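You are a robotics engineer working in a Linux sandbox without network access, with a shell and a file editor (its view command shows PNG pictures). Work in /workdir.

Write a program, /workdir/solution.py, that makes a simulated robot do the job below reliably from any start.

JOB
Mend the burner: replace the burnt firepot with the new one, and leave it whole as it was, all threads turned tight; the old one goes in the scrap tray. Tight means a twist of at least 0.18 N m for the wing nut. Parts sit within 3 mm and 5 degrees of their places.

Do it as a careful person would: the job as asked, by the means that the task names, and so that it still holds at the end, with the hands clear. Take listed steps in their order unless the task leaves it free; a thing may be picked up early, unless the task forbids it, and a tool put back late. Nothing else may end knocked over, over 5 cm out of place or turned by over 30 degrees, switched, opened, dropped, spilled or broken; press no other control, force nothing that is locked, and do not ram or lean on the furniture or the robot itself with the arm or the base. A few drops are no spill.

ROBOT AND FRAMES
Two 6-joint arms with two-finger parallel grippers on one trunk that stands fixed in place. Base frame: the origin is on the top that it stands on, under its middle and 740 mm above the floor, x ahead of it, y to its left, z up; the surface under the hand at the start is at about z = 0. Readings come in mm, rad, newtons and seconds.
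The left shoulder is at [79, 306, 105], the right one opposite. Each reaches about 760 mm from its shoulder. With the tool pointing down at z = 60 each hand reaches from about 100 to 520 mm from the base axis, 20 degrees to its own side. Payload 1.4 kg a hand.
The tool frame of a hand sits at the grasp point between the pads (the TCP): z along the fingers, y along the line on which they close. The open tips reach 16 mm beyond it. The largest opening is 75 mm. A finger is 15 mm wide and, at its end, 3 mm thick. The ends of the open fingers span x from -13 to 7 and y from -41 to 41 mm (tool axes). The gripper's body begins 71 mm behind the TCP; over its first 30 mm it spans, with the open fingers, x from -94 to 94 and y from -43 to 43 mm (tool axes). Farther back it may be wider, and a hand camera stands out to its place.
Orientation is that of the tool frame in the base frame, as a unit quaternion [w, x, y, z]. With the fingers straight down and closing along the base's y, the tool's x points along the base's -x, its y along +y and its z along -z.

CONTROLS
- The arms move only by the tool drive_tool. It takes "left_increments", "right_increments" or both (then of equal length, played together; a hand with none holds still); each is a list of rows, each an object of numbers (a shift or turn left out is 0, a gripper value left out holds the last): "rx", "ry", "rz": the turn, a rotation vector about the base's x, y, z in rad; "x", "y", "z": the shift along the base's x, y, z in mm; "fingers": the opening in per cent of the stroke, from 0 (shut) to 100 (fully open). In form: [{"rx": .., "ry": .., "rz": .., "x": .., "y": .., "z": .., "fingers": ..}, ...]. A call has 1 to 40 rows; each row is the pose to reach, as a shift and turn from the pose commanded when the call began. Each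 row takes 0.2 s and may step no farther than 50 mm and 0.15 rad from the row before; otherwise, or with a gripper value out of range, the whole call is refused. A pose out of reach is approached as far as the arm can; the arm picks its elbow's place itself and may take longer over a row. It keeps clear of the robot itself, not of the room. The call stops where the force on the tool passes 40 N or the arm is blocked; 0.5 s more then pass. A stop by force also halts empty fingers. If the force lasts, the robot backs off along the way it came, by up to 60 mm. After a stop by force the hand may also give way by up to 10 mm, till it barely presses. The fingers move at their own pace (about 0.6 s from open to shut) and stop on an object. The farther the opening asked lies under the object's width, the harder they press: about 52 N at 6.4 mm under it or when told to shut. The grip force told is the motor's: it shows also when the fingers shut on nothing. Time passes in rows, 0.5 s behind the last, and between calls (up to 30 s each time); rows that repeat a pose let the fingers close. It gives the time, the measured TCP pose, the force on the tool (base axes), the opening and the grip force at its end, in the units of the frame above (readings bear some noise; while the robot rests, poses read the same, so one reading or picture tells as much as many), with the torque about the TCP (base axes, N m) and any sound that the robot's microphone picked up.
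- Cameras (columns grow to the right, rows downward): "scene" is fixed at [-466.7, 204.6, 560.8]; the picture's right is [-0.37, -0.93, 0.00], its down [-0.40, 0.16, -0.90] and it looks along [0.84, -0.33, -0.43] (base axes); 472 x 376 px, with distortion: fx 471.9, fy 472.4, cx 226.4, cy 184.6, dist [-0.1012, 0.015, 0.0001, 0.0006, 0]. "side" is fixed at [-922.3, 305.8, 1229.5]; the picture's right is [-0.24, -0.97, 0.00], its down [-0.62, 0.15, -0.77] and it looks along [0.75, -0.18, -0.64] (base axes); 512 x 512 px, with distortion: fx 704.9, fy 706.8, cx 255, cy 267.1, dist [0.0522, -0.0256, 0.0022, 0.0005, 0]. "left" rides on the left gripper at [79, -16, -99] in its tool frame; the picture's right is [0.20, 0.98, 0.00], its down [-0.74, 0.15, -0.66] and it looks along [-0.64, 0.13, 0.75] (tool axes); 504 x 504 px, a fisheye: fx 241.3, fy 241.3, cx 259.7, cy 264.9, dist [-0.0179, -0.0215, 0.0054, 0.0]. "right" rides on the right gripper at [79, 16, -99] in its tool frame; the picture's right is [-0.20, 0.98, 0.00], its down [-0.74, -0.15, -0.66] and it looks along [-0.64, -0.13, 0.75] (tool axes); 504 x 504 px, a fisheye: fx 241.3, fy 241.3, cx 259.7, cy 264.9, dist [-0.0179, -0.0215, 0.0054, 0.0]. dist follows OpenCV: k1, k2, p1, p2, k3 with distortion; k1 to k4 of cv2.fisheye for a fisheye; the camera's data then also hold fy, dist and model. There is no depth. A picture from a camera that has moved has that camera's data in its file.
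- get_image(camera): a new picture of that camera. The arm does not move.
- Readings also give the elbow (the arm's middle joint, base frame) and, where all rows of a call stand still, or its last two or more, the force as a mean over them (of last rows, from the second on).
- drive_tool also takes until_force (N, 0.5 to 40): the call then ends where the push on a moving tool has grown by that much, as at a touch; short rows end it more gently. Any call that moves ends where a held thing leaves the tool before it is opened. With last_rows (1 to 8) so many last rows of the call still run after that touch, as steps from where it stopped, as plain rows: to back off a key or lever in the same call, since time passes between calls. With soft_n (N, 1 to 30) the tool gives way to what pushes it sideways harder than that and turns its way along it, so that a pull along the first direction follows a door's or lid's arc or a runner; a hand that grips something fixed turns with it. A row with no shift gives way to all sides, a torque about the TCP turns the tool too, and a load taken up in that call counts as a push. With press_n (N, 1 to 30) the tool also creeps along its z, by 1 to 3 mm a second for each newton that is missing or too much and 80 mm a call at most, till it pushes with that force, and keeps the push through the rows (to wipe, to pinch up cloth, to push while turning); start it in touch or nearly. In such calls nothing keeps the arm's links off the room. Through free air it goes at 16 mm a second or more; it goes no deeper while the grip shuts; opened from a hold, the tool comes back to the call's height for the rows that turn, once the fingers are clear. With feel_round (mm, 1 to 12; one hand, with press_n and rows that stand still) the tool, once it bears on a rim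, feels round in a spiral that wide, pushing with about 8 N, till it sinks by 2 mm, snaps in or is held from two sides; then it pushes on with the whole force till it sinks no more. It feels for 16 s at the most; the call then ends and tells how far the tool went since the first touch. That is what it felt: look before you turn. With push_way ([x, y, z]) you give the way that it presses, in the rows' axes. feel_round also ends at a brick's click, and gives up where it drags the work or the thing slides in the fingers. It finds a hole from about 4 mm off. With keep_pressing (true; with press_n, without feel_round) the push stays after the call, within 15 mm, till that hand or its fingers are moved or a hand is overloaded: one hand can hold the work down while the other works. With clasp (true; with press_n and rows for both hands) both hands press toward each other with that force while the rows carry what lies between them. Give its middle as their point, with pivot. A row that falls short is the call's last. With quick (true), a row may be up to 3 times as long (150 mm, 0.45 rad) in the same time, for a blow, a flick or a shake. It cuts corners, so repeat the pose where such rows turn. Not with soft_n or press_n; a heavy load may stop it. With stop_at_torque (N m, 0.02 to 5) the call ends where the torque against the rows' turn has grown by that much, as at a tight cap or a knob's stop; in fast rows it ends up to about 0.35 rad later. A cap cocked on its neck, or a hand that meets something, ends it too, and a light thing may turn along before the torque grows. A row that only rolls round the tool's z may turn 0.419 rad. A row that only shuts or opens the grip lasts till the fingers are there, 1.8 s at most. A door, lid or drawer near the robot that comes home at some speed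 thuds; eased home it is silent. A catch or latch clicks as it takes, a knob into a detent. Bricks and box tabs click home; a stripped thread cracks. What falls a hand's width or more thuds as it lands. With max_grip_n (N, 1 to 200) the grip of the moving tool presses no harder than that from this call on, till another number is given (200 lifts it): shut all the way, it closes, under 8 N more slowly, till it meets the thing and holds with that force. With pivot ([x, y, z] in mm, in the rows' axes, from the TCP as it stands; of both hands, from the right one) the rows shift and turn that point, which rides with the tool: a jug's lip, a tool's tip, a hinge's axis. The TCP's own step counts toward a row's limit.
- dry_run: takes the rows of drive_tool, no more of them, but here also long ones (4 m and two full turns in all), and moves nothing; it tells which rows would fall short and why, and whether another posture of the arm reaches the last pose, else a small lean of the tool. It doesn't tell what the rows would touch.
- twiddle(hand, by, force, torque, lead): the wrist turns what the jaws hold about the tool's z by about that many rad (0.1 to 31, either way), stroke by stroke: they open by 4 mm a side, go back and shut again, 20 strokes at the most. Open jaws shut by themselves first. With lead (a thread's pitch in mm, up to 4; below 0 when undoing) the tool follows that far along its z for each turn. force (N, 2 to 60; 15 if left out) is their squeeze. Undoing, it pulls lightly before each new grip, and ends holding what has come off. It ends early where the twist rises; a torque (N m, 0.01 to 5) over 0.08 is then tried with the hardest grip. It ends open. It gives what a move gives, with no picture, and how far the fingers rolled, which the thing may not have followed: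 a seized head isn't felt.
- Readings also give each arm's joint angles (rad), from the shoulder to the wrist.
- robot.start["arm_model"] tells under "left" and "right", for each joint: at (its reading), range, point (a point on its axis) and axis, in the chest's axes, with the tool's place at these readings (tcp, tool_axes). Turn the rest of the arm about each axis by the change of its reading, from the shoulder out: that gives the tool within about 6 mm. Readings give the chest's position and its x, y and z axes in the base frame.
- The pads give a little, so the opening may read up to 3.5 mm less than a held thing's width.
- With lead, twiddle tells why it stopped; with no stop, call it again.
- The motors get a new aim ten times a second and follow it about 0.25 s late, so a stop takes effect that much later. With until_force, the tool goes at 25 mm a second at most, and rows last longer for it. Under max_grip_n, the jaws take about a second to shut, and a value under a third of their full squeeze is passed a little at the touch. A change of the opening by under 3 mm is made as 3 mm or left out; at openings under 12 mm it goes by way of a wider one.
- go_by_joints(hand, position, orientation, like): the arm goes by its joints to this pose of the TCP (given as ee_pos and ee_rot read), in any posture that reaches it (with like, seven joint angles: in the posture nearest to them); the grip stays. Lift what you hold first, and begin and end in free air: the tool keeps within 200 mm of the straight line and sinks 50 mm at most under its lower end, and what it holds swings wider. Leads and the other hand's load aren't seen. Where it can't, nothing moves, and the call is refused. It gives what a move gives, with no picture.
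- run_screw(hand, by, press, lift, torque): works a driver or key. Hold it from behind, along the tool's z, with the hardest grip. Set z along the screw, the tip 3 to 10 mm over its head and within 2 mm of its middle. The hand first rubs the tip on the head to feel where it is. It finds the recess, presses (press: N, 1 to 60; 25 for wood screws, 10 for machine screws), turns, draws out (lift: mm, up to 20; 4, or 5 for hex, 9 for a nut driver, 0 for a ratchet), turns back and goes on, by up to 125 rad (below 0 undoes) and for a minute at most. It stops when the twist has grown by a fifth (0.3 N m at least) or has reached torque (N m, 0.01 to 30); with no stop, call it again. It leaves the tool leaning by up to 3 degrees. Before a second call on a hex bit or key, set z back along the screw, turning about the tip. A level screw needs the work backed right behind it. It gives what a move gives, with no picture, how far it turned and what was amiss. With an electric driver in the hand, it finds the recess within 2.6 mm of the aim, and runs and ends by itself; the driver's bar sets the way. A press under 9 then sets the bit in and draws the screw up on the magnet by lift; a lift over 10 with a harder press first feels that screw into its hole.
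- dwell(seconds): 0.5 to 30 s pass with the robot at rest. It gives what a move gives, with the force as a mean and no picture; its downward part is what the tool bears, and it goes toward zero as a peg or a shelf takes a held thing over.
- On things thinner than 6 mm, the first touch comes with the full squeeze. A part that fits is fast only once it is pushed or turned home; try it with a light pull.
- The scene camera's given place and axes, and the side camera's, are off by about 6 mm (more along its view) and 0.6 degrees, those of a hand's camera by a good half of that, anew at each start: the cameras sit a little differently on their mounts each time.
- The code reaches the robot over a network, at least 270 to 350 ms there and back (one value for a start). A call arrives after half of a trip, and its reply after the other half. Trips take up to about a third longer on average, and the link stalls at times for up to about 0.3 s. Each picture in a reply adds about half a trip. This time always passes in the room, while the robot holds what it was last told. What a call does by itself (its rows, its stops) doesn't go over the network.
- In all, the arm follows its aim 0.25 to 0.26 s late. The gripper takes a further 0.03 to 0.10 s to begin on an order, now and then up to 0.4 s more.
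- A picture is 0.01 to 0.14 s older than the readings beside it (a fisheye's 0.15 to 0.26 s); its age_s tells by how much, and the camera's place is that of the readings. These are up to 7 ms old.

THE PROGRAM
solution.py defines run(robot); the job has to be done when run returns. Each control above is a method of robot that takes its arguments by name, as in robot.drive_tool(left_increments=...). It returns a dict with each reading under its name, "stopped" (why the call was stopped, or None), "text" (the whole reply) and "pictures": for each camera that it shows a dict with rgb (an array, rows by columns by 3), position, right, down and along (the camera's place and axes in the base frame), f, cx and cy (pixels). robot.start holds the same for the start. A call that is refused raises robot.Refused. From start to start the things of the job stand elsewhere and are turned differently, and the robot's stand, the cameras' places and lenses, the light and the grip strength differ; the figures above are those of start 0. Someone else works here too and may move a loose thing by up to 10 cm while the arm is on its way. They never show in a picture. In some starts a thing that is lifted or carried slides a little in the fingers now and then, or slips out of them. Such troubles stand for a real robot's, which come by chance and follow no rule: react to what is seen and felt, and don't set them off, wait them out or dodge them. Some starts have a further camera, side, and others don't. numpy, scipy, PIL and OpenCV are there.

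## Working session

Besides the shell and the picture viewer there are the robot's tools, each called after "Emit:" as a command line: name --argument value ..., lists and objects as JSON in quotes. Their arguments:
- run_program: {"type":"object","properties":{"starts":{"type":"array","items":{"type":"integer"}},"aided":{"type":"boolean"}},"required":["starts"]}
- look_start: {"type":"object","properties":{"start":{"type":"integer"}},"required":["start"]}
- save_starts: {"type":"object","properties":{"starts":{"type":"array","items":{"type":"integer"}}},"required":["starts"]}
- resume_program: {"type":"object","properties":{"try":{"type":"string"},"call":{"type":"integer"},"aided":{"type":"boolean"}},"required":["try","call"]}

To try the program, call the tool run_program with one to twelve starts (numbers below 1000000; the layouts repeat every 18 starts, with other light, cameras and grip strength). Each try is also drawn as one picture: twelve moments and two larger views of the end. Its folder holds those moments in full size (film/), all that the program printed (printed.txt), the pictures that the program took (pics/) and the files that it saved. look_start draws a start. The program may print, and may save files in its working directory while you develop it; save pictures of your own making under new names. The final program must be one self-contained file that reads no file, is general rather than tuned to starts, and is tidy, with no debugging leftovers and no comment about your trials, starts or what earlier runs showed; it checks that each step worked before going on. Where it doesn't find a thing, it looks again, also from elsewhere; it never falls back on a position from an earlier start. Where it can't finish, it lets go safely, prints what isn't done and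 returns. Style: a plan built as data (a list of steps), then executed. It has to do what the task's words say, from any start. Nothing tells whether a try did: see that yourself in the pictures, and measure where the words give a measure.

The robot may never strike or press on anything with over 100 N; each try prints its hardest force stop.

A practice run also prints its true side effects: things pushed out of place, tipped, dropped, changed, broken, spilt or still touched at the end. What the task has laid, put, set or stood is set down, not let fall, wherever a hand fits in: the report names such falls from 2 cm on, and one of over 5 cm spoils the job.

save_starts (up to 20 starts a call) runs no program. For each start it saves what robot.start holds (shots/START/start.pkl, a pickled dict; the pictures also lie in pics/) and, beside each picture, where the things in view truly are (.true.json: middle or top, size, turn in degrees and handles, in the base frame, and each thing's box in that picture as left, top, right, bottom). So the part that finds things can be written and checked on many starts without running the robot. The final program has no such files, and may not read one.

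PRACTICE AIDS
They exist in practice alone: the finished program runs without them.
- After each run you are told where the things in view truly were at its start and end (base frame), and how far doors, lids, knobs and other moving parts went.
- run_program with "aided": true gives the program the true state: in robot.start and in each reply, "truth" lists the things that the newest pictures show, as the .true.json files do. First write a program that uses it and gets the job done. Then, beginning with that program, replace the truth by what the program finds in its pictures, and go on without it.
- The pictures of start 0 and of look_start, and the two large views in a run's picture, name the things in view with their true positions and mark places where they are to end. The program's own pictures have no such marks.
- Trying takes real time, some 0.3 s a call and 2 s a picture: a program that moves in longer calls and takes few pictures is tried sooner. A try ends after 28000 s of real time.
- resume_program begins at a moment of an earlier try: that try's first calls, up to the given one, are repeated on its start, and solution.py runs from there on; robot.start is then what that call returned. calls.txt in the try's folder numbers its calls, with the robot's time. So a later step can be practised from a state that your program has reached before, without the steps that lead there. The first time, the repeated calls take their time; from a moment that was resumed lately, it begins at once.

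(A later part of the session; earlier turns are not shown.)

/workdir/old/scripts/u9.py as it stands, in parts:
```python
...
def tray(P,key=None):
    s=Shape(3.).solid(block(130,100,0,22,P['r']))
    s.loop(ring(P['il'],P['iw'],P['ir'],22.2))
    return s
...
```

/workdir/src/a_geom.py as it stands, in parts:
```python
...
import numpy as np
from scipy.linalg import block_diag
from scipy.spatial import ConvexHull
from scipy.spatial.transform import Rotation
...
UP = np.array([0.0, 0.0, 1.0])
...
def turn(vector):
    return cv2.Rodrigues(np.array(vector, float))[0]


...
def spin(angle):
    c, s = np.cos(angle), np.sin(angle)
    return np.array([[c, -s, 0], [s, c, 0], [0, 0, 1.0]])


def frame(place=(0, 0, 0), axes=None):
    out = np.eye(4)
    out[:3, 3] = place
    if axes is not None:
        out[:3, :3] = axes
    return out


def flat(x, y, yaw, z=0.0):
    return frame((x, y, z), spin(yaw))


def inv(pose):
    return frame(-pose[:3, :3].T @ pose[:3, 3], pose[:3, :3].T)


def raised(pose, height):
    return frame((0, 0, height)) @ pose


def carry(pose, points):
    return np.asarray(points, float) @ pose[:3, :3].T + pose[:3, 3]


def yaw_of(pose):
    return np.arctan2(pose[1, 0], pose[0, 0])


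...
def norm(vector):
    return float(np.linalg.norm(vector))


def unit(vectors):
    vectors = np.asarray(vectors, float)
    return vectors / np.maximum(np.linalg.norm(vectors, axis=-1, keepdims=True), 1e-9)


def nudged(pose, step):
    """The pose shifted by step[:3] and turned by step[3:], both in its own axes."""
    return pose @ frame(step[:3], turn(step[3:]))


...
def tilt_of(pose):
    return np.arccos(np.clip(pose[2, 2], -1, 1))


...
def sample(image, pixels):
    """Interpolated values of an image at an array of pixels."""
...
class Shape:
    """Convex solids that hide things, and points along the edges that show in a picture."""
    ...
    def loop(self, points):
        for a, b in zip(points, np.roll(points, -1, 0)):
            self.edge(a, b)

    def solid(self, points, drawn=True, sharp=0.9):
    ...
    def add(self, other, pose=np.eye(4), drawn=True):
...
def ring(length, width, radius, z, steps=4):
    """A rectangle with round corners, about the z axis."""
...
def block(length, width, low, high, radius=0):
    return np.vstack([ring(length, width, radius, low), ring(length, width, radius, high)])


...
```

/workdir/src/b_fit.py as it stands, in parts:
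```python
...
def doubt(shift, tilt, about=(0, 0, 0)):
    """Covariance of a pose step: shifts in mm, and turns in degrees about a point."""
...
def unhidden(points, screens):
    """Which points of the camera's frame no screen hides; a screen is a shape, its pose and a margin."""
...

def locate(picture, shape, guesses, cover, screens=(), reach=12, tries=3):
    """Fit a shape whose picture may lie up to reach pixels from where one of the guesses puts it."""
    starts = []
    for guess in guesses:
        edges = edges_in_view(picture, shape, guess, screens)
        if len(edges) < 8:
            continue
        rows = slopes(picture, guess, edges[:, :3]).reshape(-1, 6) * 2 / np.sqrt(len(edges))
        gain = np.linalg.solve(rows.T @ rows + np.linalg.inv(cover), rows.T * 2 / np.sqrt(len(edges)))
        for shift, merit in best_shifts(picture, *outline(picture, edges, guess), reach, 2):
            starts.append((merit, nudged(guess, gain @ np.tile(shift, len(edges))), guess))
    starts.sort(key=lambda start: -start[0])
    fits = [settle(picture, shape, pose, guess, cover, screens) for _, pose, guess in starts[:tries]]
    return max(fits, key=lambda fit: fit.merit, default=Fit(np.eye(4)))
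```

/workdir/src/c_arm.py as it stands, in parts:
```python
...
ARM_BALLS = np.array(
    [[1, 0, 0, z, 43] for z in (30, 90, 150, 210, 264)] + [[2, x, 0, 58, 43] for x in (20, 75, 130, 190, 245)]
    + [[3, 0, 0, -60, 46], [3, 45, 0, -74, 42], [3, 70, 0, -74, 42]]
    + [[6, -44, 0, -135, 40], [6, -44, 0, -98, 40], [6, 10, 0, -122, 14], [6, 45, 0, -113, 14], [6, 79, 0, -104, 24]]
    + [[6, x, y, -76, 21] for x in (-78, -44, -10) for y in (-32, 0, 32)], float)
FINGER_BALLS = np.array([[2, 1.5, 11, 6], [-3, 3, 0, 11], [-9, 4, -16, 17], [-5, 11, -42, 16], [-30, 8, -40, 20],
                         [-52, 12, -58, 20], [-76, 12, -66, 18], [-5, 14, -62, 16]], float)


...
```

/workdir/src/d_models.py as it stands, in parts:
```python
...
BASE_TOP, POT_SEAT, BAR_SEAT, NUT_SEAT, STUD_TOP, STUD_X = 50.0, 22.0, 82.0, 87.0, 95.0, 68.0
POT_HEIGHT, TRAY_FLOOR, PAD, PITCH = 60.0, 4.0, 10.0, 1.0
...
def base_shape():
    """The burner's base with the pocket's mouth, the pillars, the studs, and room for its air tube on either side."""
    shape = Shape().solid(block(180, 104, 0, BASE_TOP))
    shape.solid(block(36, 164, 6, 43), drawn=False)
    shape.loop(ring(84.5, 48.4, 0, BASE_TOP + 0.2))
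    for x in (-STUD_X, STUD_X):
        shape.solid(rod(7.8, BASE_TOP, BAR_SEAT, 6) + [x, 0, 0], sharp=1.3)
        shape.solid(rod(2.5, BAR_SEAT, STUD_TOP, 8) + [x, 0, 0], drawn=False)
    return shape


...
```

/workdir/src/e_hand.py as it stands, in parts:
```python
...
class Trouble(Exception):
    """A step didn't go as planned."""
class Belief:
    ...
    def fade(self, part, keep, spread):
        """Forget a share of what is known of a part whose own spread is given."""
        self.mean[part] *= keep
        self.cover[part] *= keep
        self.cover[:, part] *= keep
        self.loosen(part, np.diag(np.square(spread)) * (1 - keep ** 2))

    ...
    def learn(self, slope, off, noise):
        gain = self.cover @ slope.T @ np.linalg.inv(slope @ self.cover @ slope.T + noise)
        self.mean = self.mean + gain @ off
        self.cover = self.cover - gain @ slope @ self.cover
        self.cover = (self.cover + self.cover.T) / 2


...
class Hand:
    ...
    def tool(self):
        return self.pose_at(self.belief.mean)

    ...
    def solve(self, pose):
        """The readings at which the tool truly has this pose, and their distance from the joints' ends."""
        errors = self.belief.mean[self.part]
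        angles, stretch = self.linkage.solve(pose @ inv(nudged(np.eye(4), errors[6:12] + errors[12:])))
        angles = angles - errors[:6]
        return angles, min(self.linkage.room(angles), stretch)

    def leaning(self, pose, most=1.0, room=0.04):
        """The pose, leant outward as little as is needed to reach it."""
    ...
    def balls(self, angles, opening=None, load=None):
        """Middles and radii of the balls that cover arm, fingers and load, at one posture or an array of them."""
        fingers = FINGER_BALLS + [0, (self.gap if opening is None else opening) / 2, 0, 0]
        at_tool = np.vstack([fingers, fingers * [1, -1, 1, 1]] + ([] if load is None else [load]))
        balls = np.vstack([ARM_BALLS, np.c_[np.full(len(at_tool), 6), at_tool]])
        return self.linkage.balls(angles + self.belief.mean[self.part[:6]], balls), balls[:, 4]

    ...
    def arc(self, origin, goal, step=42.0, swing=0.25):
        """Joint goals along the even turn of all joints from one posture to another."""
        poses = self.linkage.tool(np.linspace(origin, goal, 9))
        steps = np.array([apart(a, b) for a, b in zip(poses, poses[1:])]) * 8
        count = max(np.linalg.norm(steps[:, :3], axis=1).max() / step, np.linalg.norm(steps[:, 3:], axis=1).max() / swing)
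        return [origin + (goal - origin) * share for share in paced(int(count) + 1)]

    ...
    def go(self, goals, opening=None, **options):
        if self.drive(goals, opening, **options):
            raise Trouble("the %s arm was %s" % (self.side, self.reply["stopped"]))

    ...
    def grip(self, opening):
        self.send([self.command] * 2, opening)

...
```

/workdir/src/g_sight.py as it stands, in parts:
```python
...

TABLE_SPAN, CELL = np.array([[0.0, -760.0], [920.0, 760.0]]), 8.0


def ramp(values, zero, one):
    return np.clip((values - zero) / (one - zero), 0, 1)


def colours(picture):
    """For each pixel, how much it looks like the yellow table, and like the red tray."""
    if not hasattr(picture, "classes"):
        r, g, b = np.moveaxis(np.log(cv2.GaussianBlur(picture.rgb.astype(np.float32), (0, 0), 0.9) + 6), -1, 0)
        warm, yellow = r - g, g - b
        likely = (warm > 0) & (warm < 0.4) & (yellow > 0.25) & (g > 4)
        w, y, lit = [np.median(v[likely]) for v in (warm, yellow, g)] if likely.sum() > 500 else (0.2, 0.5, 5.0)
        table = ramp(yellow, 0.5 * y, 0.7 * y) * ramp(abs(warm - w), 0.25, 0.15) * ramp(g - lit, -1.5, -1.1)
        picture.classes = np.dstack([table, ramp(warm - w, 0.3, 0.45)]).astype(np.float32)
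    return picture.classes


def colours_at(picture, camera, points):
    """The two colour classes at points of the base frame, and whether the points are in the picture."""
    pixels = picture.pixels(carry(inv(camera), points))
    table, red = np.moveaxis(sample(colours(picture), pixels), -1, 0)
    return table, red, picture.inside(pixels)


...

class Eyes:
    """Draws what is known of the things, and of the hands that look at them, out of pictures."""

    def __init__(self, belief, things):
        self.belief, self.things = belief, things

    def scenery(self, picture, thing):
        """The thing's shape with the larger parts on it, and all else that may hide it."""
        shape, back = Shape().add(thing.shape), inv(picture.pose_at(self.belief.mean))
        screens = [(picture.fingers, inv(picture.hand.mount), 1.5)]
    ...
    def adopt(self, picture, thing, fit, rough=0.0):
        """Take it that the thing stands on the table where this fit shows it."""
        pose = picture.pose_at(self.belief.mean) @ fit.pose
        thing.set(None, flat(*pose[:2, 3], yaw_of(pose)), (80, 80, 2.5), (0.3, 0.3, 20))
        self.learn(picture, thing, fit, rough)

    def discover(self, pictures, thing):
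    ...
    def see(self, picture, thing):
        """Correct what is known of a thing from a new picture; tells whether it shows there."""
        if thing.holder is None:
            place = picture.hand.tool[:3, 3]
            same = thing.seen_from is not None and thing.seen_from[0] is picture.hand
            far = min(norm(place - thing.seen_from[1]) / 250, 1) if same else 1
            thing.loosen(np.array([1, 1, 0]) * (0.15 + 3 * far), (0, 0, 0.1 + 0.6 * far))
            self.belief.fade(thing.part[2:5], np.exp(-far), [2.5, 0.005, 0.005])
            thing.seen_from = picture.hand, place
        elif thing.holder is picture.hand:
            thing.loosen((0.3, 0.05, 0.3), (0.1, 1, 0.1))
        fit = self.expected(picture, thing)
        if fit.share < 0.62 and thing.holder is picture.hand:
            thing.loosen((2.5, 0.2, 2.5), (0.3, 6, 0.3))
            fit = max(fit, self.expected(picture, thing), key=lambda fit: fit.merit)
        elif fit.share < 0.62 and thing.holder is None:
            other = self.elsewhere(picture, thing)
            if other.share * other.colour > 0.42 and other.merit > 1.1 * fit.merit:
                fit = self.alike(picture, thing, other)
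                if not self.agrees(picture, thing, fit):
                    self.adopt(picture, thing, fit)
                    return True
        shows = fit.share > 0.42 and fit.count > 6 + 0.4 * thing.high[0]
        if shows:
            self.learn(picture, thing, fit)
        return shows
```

View /workdir/pics/z.png

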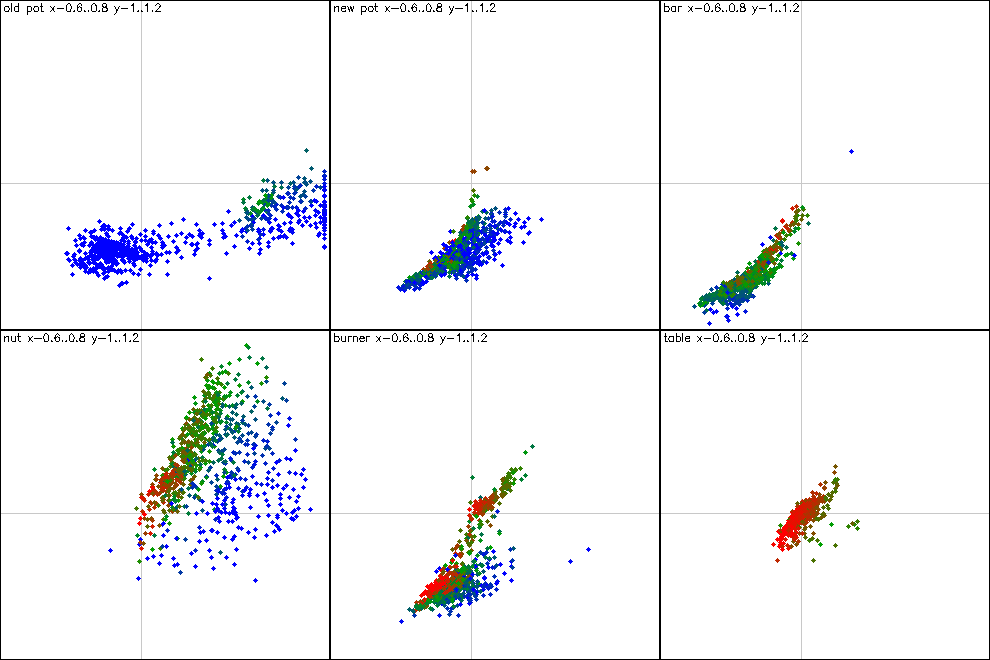

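```bash
cd /workdir; mkdir -p old/v2 && cp src/*.py old/v2/; python3 - <<'EOF'
def sub(p,*pairs):
    s=open(p).read()
    for a,b in pairs:
        assert s.count(a)==1,(p,a,s.count(a))
        s=s.replace(a,b)
    open(p,'w').write(s)
sub('src/a_geom.py',
("from scipy.linalg import block_diag\n","from scipy import ndimage\nfrom scipy.linalg import block_diag\n"),
("def carry(pose, points):",'''def withdrawn(tool, distance):
    """A tool's pose drawn back, as nearly upward as the planes of its fingers allow."""
    across = tool[:3, 1]
    return frame(distance * unit(UP - across * across[2])) @ tool


def carry(pose, points):'''))
sub('src/c_arm.py',
("""FINGER_BALLS = np.array([[2, 1.5, 11, 6], [-3, 3, 0, 11], [-9, 4, -16, 17], [-5, 11, -42, 16], [-30, 8, -40, 20],
                         [-52, 12, -58, 20], [-76, 12, -66, 18], [-5, 14, -62, 16]], float)
""","""
# Points on a finger, from the corners of its tip, knee and root, and balls over the rest; y counts from its pad.
FINGER_CORNERS = np.array([[[7.3, 0, 16], [7.3, 3, 16], [-3.6, 0, 16], [-3.6, 3, 16]],
                           [[7.7, 0, -13], [7.8, 7.6, -13], [-28, 0, -13], [-24, 7, -13]],
                           [[8, 0, -43], [8, 20, -43], [-55, 0, -43], [-48, 19, -43]]])
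FINGER_POINTS = np.vstack([*np.linspace(*FINGER_CORNERS[:2], 4), *np.linspace(*FINGER_CORNERS[1:], 3)[1:]])
FINGER_BALLS = np.vstack([np.c_[FINGER_POINTS, np.zeros(len(FINGER_POINTS))],
                          [[-52, 12, -62, 16], [-28, 12, -60, 16], [-5, 14, -62, 16]]])


def finger_balls(opening):
    one = FINGER_BALLS + [0, opening / 2, 0, 0]
    return np.vstack([one, one * [1, -1, 1, 1]])
"""))
sub('src/d_models.py',
("""    shape = Shape().solid(block(180, 104, 0, BASE_TOP))
    shape.solid(block(36, 164, 6, 43), drawn=False)
    shape.loop(ring(84.5, 48.4, 0, BASE_TOP + 0.2))
    for x in (-STUD_X, STUD_X):
""","""    shape = Shape().solid(block(180, 104, 0, POT_SEAT), drawn=False)
    shape.edges = Shape().solid(block(180, 104, 0, BASE_TOP)).edges
    shape.loop(ring(84.5, 48.4, 0, BASE_TOP + 0.2))
    for side in (-1, 1):
        x = side * STUD_X
        shape.solid(block(180, 28, 0, BASE_TOP) + [0, side * 38, 0], drawn=False)
        shape.solid(block(48, 104, 0, BASE_TOP) + [side * 66, 0, 0], drawn=False)
        shape.solid(block(36, 32, 6, 43) + [0, side * 66, 0], drawn=False)
"""),
("the burner's base with the pocket's mouth","the burner's base with its pocket") if 0 else ("The burner's base with the pocket's mouth,","The burner's base with its pocket,"),
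)
sub('src/e_hand.py',
("""        fingers = FINGER_BALLS + [0, (self.gap if opening is None else opening) / 2, 0, 0]
        at_tool = np.vstack([fingers, fingers * [1, -1, 1, 1]] + ([] if load is None else [load]))
""","""        at_tool = np.vstack([finger_balls(self.gap if opening is None else opening)] + ([] if load is None else [load]))
"""))
EOF
cat > src/f_room.py <<'EOF'
# ---------------------------------------------------------------- the things and the ways to hold them

# Where the pads meet and the line on which they close, in the thing's frame; the gap that the thing gives there;
# the opening that clears it; the tool's leans about that line, in degrees.
Hold = namedtuple("Hold", "point across width opening leans")

# A way to lie: the thing's tilt about its x and y, its hold then, and the tilt from which it rolls on toward standing.
Lie = namedtuple("Lie", "tilt hold release")

# The tool's pose in a thing's frame, with the hold that it makes.
Grasp = namedtuple("Grasp", "pose hold")

TWIST = np.radians(15)
STEEP = (0, 12, 24, 32, 36, 39, 42, 45)
POT_WALLS = Hold((0, 0, 44), (0, 1, 0), 53.7, 75, (0, 8, 16, 24, 33, 42, 50, 55, 59, 62))
POT_LIES = [Lie((0, 0), POT_WALLS, None),
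            Lie((95, 0), Hold((0, 19, 30), (0, 0, 1), 60, 75, (0, 12, 24)), (26, 0)),
            Lie((0, 95), POT_WALLS, (0, 10)),
            Lie((0, 180), POT_WALLS, (0, 100))]
BAR_LIES = [Lie((0, 0), Hold((0, 0, 13.5), (0, 1, 0), 25.5, 53, (0, 8, 16, 24)), None),
            Lie((97, 0), Hold((0, 4, 10), (0, 0, 1), 20, 34, (0, 12, 24)), (45, 0)),
            Lie((180, 0), Hold((0, 0, 1), (0, 1, 0), 27.5, 41, (0, 12, 24)), (122, 0))]
NUT_WINGS = Hold((0, 0, 15.5), (1, 0, 0), 37, 54, STEEP)
NUT_LIES = [Lie((0, 0), Hold((0, 0, 8.3), (np.sin(TWIST), np.cos(TWIST), 0), 13.5, 41, (0, 4, 8, 12, 16)), None),
            Lie((88, 0), NUT_WINGS, (12, 0)),
            Lie((116, 0), NUT_WINGS, (28, 0)),
            Lie((180, 0), NUT_WINGS, (116, 0))]


def tilted(tilt):
    return turn(np.radians([*tilt, 0]))


class Thing:
    """Something that lies about, or is carried by a holder: a hand or another thing.

    patch is the length, width and height of the top by which it is picked out from the table.
    A part also has its ways to lie, standing first, and the rise by which the fingers clear it."""

    def __init__(self, name, shape, belief, patch=None, lies=(), rise=0.0, red=False, margin=0.0):
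        self.name, self.shape, self.belief = name, shape, belief
        self.patch, self.lies, self.rise, self.red, self.margin = patch, lies, rise, red, margin
        self.part = belief.add(np.zeros(6))
        self.corners = np.vstack(shape.corners)
        self.low, self.high = self.corners.min(0), self.corners.max(0)
        self.middle = (self.low + self.high) / 2
        sides = [np.linspace(a, b, int((b - a) / 24) + 2) for a, b in zip(self.low + 2, self.high - 2)]
        self.points = np.array(list(itertools.product(*sides)))
        self.colours = []
        self.lie = lies[0] if lies else None
        self.set(None, np.eye(4))
        self.found = False

    def set(self, holder, pose, shift=0.0, tilt=0.0):
        """Note that it now has this pose in the holder's frame (None: the base's), give or take mm and degrees."""
        self.holder, self.found, self.seen_from = holder, True, None
        self.anchor = frame(PAD * UP if isinstance(holder, Hand) else pose[:3, 3])
        self.offset = inv(self.anchor) @ pose
        self.slack = np.sqrt(np.diag(doubt(shift, tilt)))
        self.belief.fade(self.part, 0.0, self.slack)

    def loosen(self, shift, tilt):
        """Grow less sure of its pose, along and about the holder's axes."""
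        self.belief.loosen(self.part, doubt(shift, tilt))

    def pose_at(self, mean):
        pose = nudged(self.anchor, mean[self.part]) @ self.offset
        return self.holder.pose_at(mean) @ pose if self.holder else pose

    @property
    def pose(self):
        return self.pose_at(self.belief.mean)

    @property
    def local(self):
        """Its pose in the frame of its holder."""
        return nudged(self.anchor, self.belief.mean[self.part]) @ self.offset

    @property
    def place(self):
        return carry(self.pose, self.middle)

    @property
    def known(self):
        return self.holder.known if isinstance(self.holder, Thing) else self.found

    @property
    def held(self):
        return isinstance(self.holder, Hand)

    @property
    def grasp(self):
        """The grasp by which a hand holds it."""
        return Grasp(inv(self.local), self.lie.hold)

    def resting(self, tilt):
        """Its pose at this tilt, touching the table under the origin."""
        axes = tilted(tilt)
        return frame([*-(axes @ self.middle)[:2], -(self.corners @ axes[2]).min()], axes)

    def grasps(self, lie):
        """The grasps, each with a cost, for this way to lie; the fingertips keep off what it lies on."""
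        hold, up = lie.hold, tilted(lie.tilt)[2]
        leans = np.radians(np.unique(np.r_[hold.leans, np.negative(hold.leans)]))
        for across, lean in itertools.product(np.outer([1, -1], hold.across), leans):
            along = turn(across * lean) @ unit(across * (up @ across) - up)
            for shift in (0, -22, 22) if hold is POT_WALLS and abs(lean) > 0.9 else (0,):
                pose = frame(hold.point - PAD * along + [shift, 0, 0], np.c_[np.cross(across, along), across, along])
                tips = carry(pose, finger_balls(hold.opening)[:, :3]) @ up
                lift = max((self.corners @ up).min() + 0.8 - tips.min(), 0)
                if lift < 6:
                    yield 3.5 * abs(lean) / leans[-1] + abs(shift) / 10, Grasp(frame(lift * up) @ pose, hold)

    def load(self, offset):
        """Balls that cover it in the tool's frame."""
        return np.c_[carry(offset, self.points), np.full(len(self.points), 3.0)]

    def distance(self, points):
        """About how far these points lie from it."""
        local = carry(inv(self.pose), points).astype(np.float32)
        outside = np.linalg.norm(np.maximum(np.maximum(self.low - local, local - self.high), 0), axis=-1)
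        close = outside < 110
        inner = [(local[close] @ planes[:, :3].T + planes[:, 3]).max(-1) for planes in self.shape.solids]
        outside[close] = np.where(outside[close] > 0, np.maximum(np.min(inner, 0), outside[close]), np.min(inner, 0))
        return outside - self.margin


# ---------------------------------------------------------------- the room between the things

def high_posture(swing, roll=0.0, shoulder=-0.1):
    """The hand well above all things, leaning outward."""
    return np.array([swing, shoulder, -0.55 - shoulder, -0.08, 0.0, roll])


def over_table(tool, opening):
    """How far the gripper's body, and the fingers, keep off the table at this pose."""
    return [(carry(tool, balls[:, :3])[:, 2] - balls[:, 3]).min()
            for balls in (ARM_BALLS[ARM_BALLS[:, 0] == 6, 1:], finger_balls(opening))]


class Room:
    """Finds ways for the arms past the things and past each other."""

    def __init__(self, hands, things):
        self.hands, self.things = hands, things
        self.random = np.random.default_rng(0)

    def other(self, hand):
        return self.hands[hand is self.hands[0]]

    def rest(self, hand):
        return high_posture(0.15 * np.sign(hand.linkage.foot[1, 3]), shoulder=-0.35)

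    def obstacles(self, but=()):
        return [thing for thing in self.things if thing.known and not thing.held and thing not in but]

    def gaps(self, hand, middles, radii, things, parked=True):
        """How far each ball of a hand keeps from these things, from the other arm and from its own."""
        other = self.other(hand)
        theirs, sizes = (part[1:len(ARM_BALLS) + 4:2] for part in other.balls(self.rest(other) if parked else other.angles))
        gaps = (np.linalg.norm(middles[..., None, :] - theirs, axis=-1) - sizes).min(-1) - 25
        for thing in things:
            gaps[..., 2:] = np.minimum(gaps[..., 2:], thing.distance(middles[..., 2:, :]))
        own = np.linalg.norm(middles[..., 13:, None, :] - middles[..., None, :4, :], axis=-1) - radii[:4]
        gaps[..., 13:] = np.minimum(gaps[..., 13:], own.min(-1))
        return gaps - radii

    def clearance(self, hand, angles, parked=True):
        """At each posture, the least gap to anything, and the least height over the table."""
        middles, radii = hand.balls(angles, load=hand.burden)
        heights = (middles[..., 2:, 2] - radii[2:]).min(-1)
        return np.minimum(self.gaps(hand, middles, radii, self.obstacles(), parked).min(-1), heights), heights

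    def effort(self, hand, poses, opening, thing, support=None, load=None):
        """How awkward it is to work on a thing at these tool poses; infinite where one is out of reach or blocked.

        The fingers may come close to the table, to the support and to what is on that."""
        postures, room = [], np.inf
        for pose in poses:
            angles, left = hand.solve(pose)
            if left < 0.015:
                return np.inf
            postures.append(angles)
            room = min(room, left)
        near = [other for other in self.obstacles([thing]) if support and support in (other, other.holder)]
        middles, radii = hand.balls(np.array(postures), opening, load)
        wide = self.gaps(hand, middles, radii, self.obstacles(near + [thing])).min(0)
        close = np.min([middles[..., 2]] + [other.distance(middles) for other in near], (0, 1)) - radii
        arm, fingers = slice(2, len(ARM_BALLS)), slice(len(ARM_BALLS), len(ARM_BALLS) + 2 * len(FINGER_BALLS))
        gap = min(wide.min(), close[arm].min())
        if gap < -8 or min(wide[fingers].min(), close[fingers].min()) < -1.5:
            return np.inf
        return 25 * max(0.1 - room, 0) + (max(22 - gap, 0) / 9) ** 2

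    def way(self, hand, goal, parked=True):
        """Postures from here to the goal, joined by even turns of the joints, and the least gap on the way."""
        origin = hand.angles
        shares = np.linspace(0, 1, 17)[1:, None]

        def judge(vias):
            ends = np.concatenate([np.tile(origin, (len(vias), 1, 1)), vias, np.tile(goal, (len(vias), 1, 1))], 1)
            steps = np.diff(ends, axis=1)
            gaps, heights = self.clearance(hand, ends[:, :-1, None] + steps[:, :, None] * shares, parked)
            lengths = np.linalg.norm(steps * [350, 350, 300, 220, 150, 80], axis=-1)
            risks = (np.maximum(28 - gaps, 0) / 9) ** 3 + np.maximum(75 - heights, 0) / 30
            costs = (lengths * (1 + risks.mean(-1))).sum(-1)
            best = costs.argmin()
            return vias[best], costs[best], gaps[best].min()

        def lifted(angles, height):
            return hand.solve(hand.leaning(raised(hand.pose_at(hand.belief.mean, angles), height)))[0]

        direct = np.linspace(origin, goal, 4)[1:3]
        seeds = [direct] + [[lifted(origin, a), lifted(goal, b)] for a, b in itertools.product((15, 50, 120), repeat=2)]
        seeds += [[high_posture(q[0], q[5], shoulder) for q in (origin, goal)] for shoulder in (-0.1, -0.5)]
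        limits = hand.linkage.low + 0.04, hand.linkage.high - 0.04
        vias, cost, gap = judge(np.clip(seeds, *limits))
        enough = min(20, self.clearance(hand, np.array([origin, goal]), parked)[0].min() - 1)
        for spread in (0.3, 0.2, 0.2, 0.1, 0.1, 0.05):
            if gap > enough:
                break
            tries = vias + self.random.normal(0, spread, (40, 2, 6)) * self.random.random((40, 2, 1)) * [1, 1, 1, 1, 0.6, 2]
            tries[0] = vias
            vias, cost, gap = judge(np.clip(tries, *limits))
        if gap < min(0, enough) - 6:
            raise Trouble("there is no free way for the %s arm" % hand.side)
        return ([] if np.abs(vias - direct).max() < 0.03 else list(vias)) + [goal], gap

    def travel(self, hand, goal, opening=None, parked=True):
        """Move a hand to a posture, after the other one has gone to its rest."""
        if parked:
            self.settle(self.other(hand))
        if opening is not None and abs(opening - hand.opening) > 1:
            hand.grip(opening)
        postures = self.way(hand, goal, parked)[0]
        pace = (26.0, 0.14) if hand.load else (42.0, 0.25)
        goals = [g for a, b in zip([hand.angles] + postures, postures) for g in hand.arc(a, b, *pace)]
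        hand.go(goals, quick=hand.load is None)

    def settle(self, hand):
        """Bring a hand to its rest."""
        if np.abs(hand.angles - self.rest(hand)).max() > 0.08:
            self.travel(hand, self.rest(hand), parked=False)
EOF
python3 - <<'EOF'
def sub(p,*pairs):
    s=open(p).read()
    for a,b in pairs:
        assert s.count(a)==1,(p,a,s.count(a))
        s=s.replace(a,b)
    open(p,'w').write(s)
sub('/workdir/src/g_sight.py',
('''def colours(picture):
    """For each pixel, how much it looks like the yellow table, and like the red tray."""
    if not hasattr(picture, "classes"):
''','''def colours(picture):
    """For each pixel, how much it looks like the yellow table and like the red tray; and its hue beside the table's."""
    if not hasattr(picture, "classes"):
'''),
('''        picture.classes = np.dstack([table, ramp(warm - w, 0.3, 0.45)]).astype(np.float32)
    return picture.classes
''','''        hues = np.dstack([(warm - w + 0.8) / 0.06, (yellow - y + 1.2) / 0.08, (g - lit + 3.4) / 0.25])
        picture.classes = np.dstack([table, ramp(warm - w, 0.3, 0.45)]).astype(np.float32)
        picture.hues = np.ravel_multi_index(np.moveaxis(hues, -1, 0).astype(int), HUES, "clip")
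    return picture.classes, picture.hues


def likeness(picture, hues):
    """For each pixel, how much more its hue goes with these hues than with the picture at large."""
    def spread(values):
        return ndimage.gaussian_filter(np.bincount(values, minlength=np.prod(HUES)).reshape(HUES) / len(values), 0.9)

    present = colours(picture)[1]
    own, usual = spread(hues), spread(present[picture.inside(np.dstack(np.indices(present.shape)[::-1]))])
    return (own / (own + 3 * usual + 1e-5)).astype(np.float32).ravel()[present]
'''),
("sample(colours(picture), pixels)","sample(colours(picture)[0], pixels)"),
("TABLE_SPAN, CELL = np.array([[0.0, -760.0], [920.0, 760.0]]), 8.0\n","TABLE_SPAN, CELL = np.array([[0.0, -760.0], [920.0, 760.0]]), 8.0\nHUES = (36, 32, 18)\n"),
('''class Eyes:
''','''def filling(thing, count, random):
    """Points strewn through a thing."""
    points = random.uniform(thing.low, thing.high, (20 * count, 3))
    inside = [(points @ planes[:, :3].T + planes[:, 3]).max(1) < 0 for planes in thing.shape.solids]
    return points[np.any(inside, 0)][:count]


def poses_in_cloud(thing, cloud, corner, step, random):
    """Different poses at which a thing best fills a cloud of evidence: lying flat, or askew. Each has its score."""
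    def score(axes, middles):
        cells = (middles[:, None] + body @ axes.transpose(0, 2, 1) - corner) / step
        return ndimage.map_coordinates(cloud, np.moveaxis(cells, -1, 0), order=1, cval=-0.4).mean(1)

    def turns(spread):
        return Rotation.from_rotvec(random.normal(0, spread, (count, 3)) * np.where(askew[:, None], 1, UP)).as_matrix()

    count, body = 2400, filling(thing, 70, random) - thing.middle
    askew = np.arange(count) % 2 == 1
    odds = np.maximum(ndimage.gaussian_filter(cloud, 0.2 * thing.high[1] / step + 0.5), 0).ravel() ** 4 + 1e-30
    cells = random.choice(cloud.size, count, p=odds / odds.sum())
    middles = corner + step * np.transpose(np.unravel_index(cells, cloud.shape))
    lies = random.integers(len(thing.lies), size=count)
    axes = turns(0.3) @ [spin(random.uniform(0, 2 * np.pi)) @ tilted(thing.lies[i].tilt) for i in lies]
    scores = score(axes, middles)
    for spread in np.geomspace(1, 0.06, 50):
        tries = turns(0.003 * thing.high[0] * spread) @ axes, middles + random.normal(0, 0.3 * thing.high[0] * spread, (count, 3))
        new = score(*tries)
        better = new > scores
        axes[better], middles[better], scores[better] = tries[0][better], tries[1][better], new[better]
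    found = []
    for kind in np.unique(2 * lies + askew):
        left = np.flatnonzero(2 * lies + askew == kind)
        for _ in range(24):
            if len(left):
                i = left[scores[left].argmax()]
                found.append((scores[i], frame(middles[i] - axes[i] @ thing.middle, axes[i])))
                turned = np.abs(np.einsum("nij,ij->nj", axes[left], axes[i]) * [1, 1, 0]).sum(1)
                turned += np.einsum("ni,i->n", axes[left, :, 2], axes[i, :, 2])
                left = left[(turned < 3 - (6 / thing.high[0]) ** 2) | (np.linalg.norm(middles[left] - middles[i], axis=1) > 15)]
    return found


class Eyes:
'''),
('''        self.belief, self.things = belief, things
''','''        self.belief, self.things = belief, things
        self.random = np.random.default_rng(0)
'''),
('''        thing.set(None, flat(*pose[:2, 3], yaw_of(pose)), (80, 80, 2.5), (0.3, 0.3, 20))
''','''        thing.set(None, flat(*pose[:2, 3], yaw_of(pose)), (80, 80, 2.5), (0.3, 0.3, 20))
        thing.lie = thing.lies[0] if thing.lies else None
'''),
("[2.5, 0.005, 0.005])","thing.slack[2:5])"),
('''        if shows:
            self.learn(picture, thing, fit)
        return shows
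''','''        if shows:
            self.learn(picture, thing, fit)
            for part in self.things:
                if part.lies and thing in (part, part.holder):
                    self.note_colours(picture, part)
        return shows

    # -- parts that have fallen

    def note_colours(self, picture, part):
        points = carry(inv(picture.pose_at(self.belief.mean)) @ part.pose, filling(part, 150, self.random))
        pixels = picture.pixels(points[unhidden(points, self.scenery(picture, part)[1])])
        columns, rows = np.round(pixels[picture.inside(pixels)]).astype(int).T
        part.colours = [*part.colours[-12:], colours(picture)[1][rows, columns]]

    def evidence(self, pictures, part, points):
        """For each point, how much the pictures speak for the part being there."""
        total = np.zeros(len(points), np.float32)
        views = [carry(inv(picture.pose_at(self.belief.mean)), points) for picture in pictures]
        pixels = [picture.pixels(view) for picture, view in zip(pictures, views)]
        likes = [sample(likeness(picture, np.concatenate(part.colours)), spots) for picture, spots in zip(pictures, pixels)]
        likely = np.max(likes, 0) > 0.3
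        for picture, view, spots, like in zip(pictures, views, pixels, likes):
            shown = picture.inside(spots)
            shown[shown & likely] = unhidden(view[shown & likely], self.scenery(picture, part)[1])
            total += shown * (like - 0.4)
        gaps = [other.distance(points[likely]) for other in self.things if other.known and other is not part and not other.margin]
        total[np.flatnonzero(likely)[np.min(gaps, 0) < -1.5]] = -0.6 * len(pictures)
        return total / len(pictures)

    def track_down(self, pictures, part, reach):
        """Find a part within reach of its last place, however it lies: by its colours, then by its edges."""
        def fits(pose):
            return [locate(picture, part.shape, [inv(camera) @ pose], doubt(4, 3, part.middle), screen, 8, 1)
                    for picture, camera, screen in zip(pictures, cameras, screens)]

        part.found = False
        step = max(reach / 70, 2.0)
        corner = np.r_[part.place[:2] - reach, -6.0]
        cells = np.moveaxis(np.indices((int(2 * reach / step),) * 2 + (int(150 / step),)), 0, -1)
        cloud = self.evidence(pictures, part, corner + step * cells.reshape(-1, 3)).reshape(cells.shape[:3])
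        guesses = poses_in_cloud(part, cloud, corner, step, self.random)
        best = max(map(first, guesses))
        cameras = [picture.pose_at(self.belief.mean) for picture in pictures]
        screens = [self.scenery(picture, part)[1] for picture in pictures]
        poses = []
        for picture, camera, screen in zip(pictures, cameras, screens):
            near = [inv(camera) @ pose for score, pose in guesses if score > best - 0.15]
            poses += [camera @ fit.pose for fit in likely_fits(picture, part.shape, near, doubt(5, 8, part.middle), screen, 8, 8)]
        pose, seen = max(((pose, fits(pose)) for pose in poses), default=(None, []),
                         key=lambda both: sum(fit.merit for fit in both[1]))
        seen = [(picture, fit) for picture, fit in zip(pictures, seen) if fit.share > 0.42]
        if best < 0 or not seen:
            return False
        part.set(None, pose, 15, 15)
        for picture, fit in seen:
            self.learn(picture, part, fit, 1.0)
        part.lie, pose = max(((lie, part.pose @ flat(0, 0, yaw)) for lie in part.lies for yaw in (0, np.pi)),
                             key=lambda both: tilted(both[0].tilt)[2] @ both[1][2, :3])
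        if tilt_of(pose) < 0.2 and pose[2, 3] < 10:
            part.set(None, flat(*pose[:2, 3], yaw_of(pose)), (3, 3, 2.5), (0.3, 0.3, 4))
        else:
            part.set(None, pose, 3, 3)
        return True
'''))
sub('/workdir/src/b_fit.py',
('''def locate(picture, shape, guesses, cover, screens=(), reach=12, tries=3):
    """Fit a shape whose picture may lie up to reach pixels from where one of the guesses puts it."""
''','''def likely_fits(picture, shape, guesses, cover, screens, reach, tries):
    """Fits of a shape whose picture may lie up to reach pixels from where one of the guesses puts it."""
'''),
('''    fits = [settle(picture, shape, pose, guess, cover, screens) for _, pose, guess in starts[:tries]]
''','''    return [settle(picture, shape, pose, guess, cover, screens) for _, pose, guess in starts[:tries]]


def locate(picture, shape, guesses, cover, screens=(), reach=12, tries=3):
    fits = likely_fits(picture, shape, guesses, cover, screens, reach, tries)
'''))
EOF
```

```text
(no output)
```

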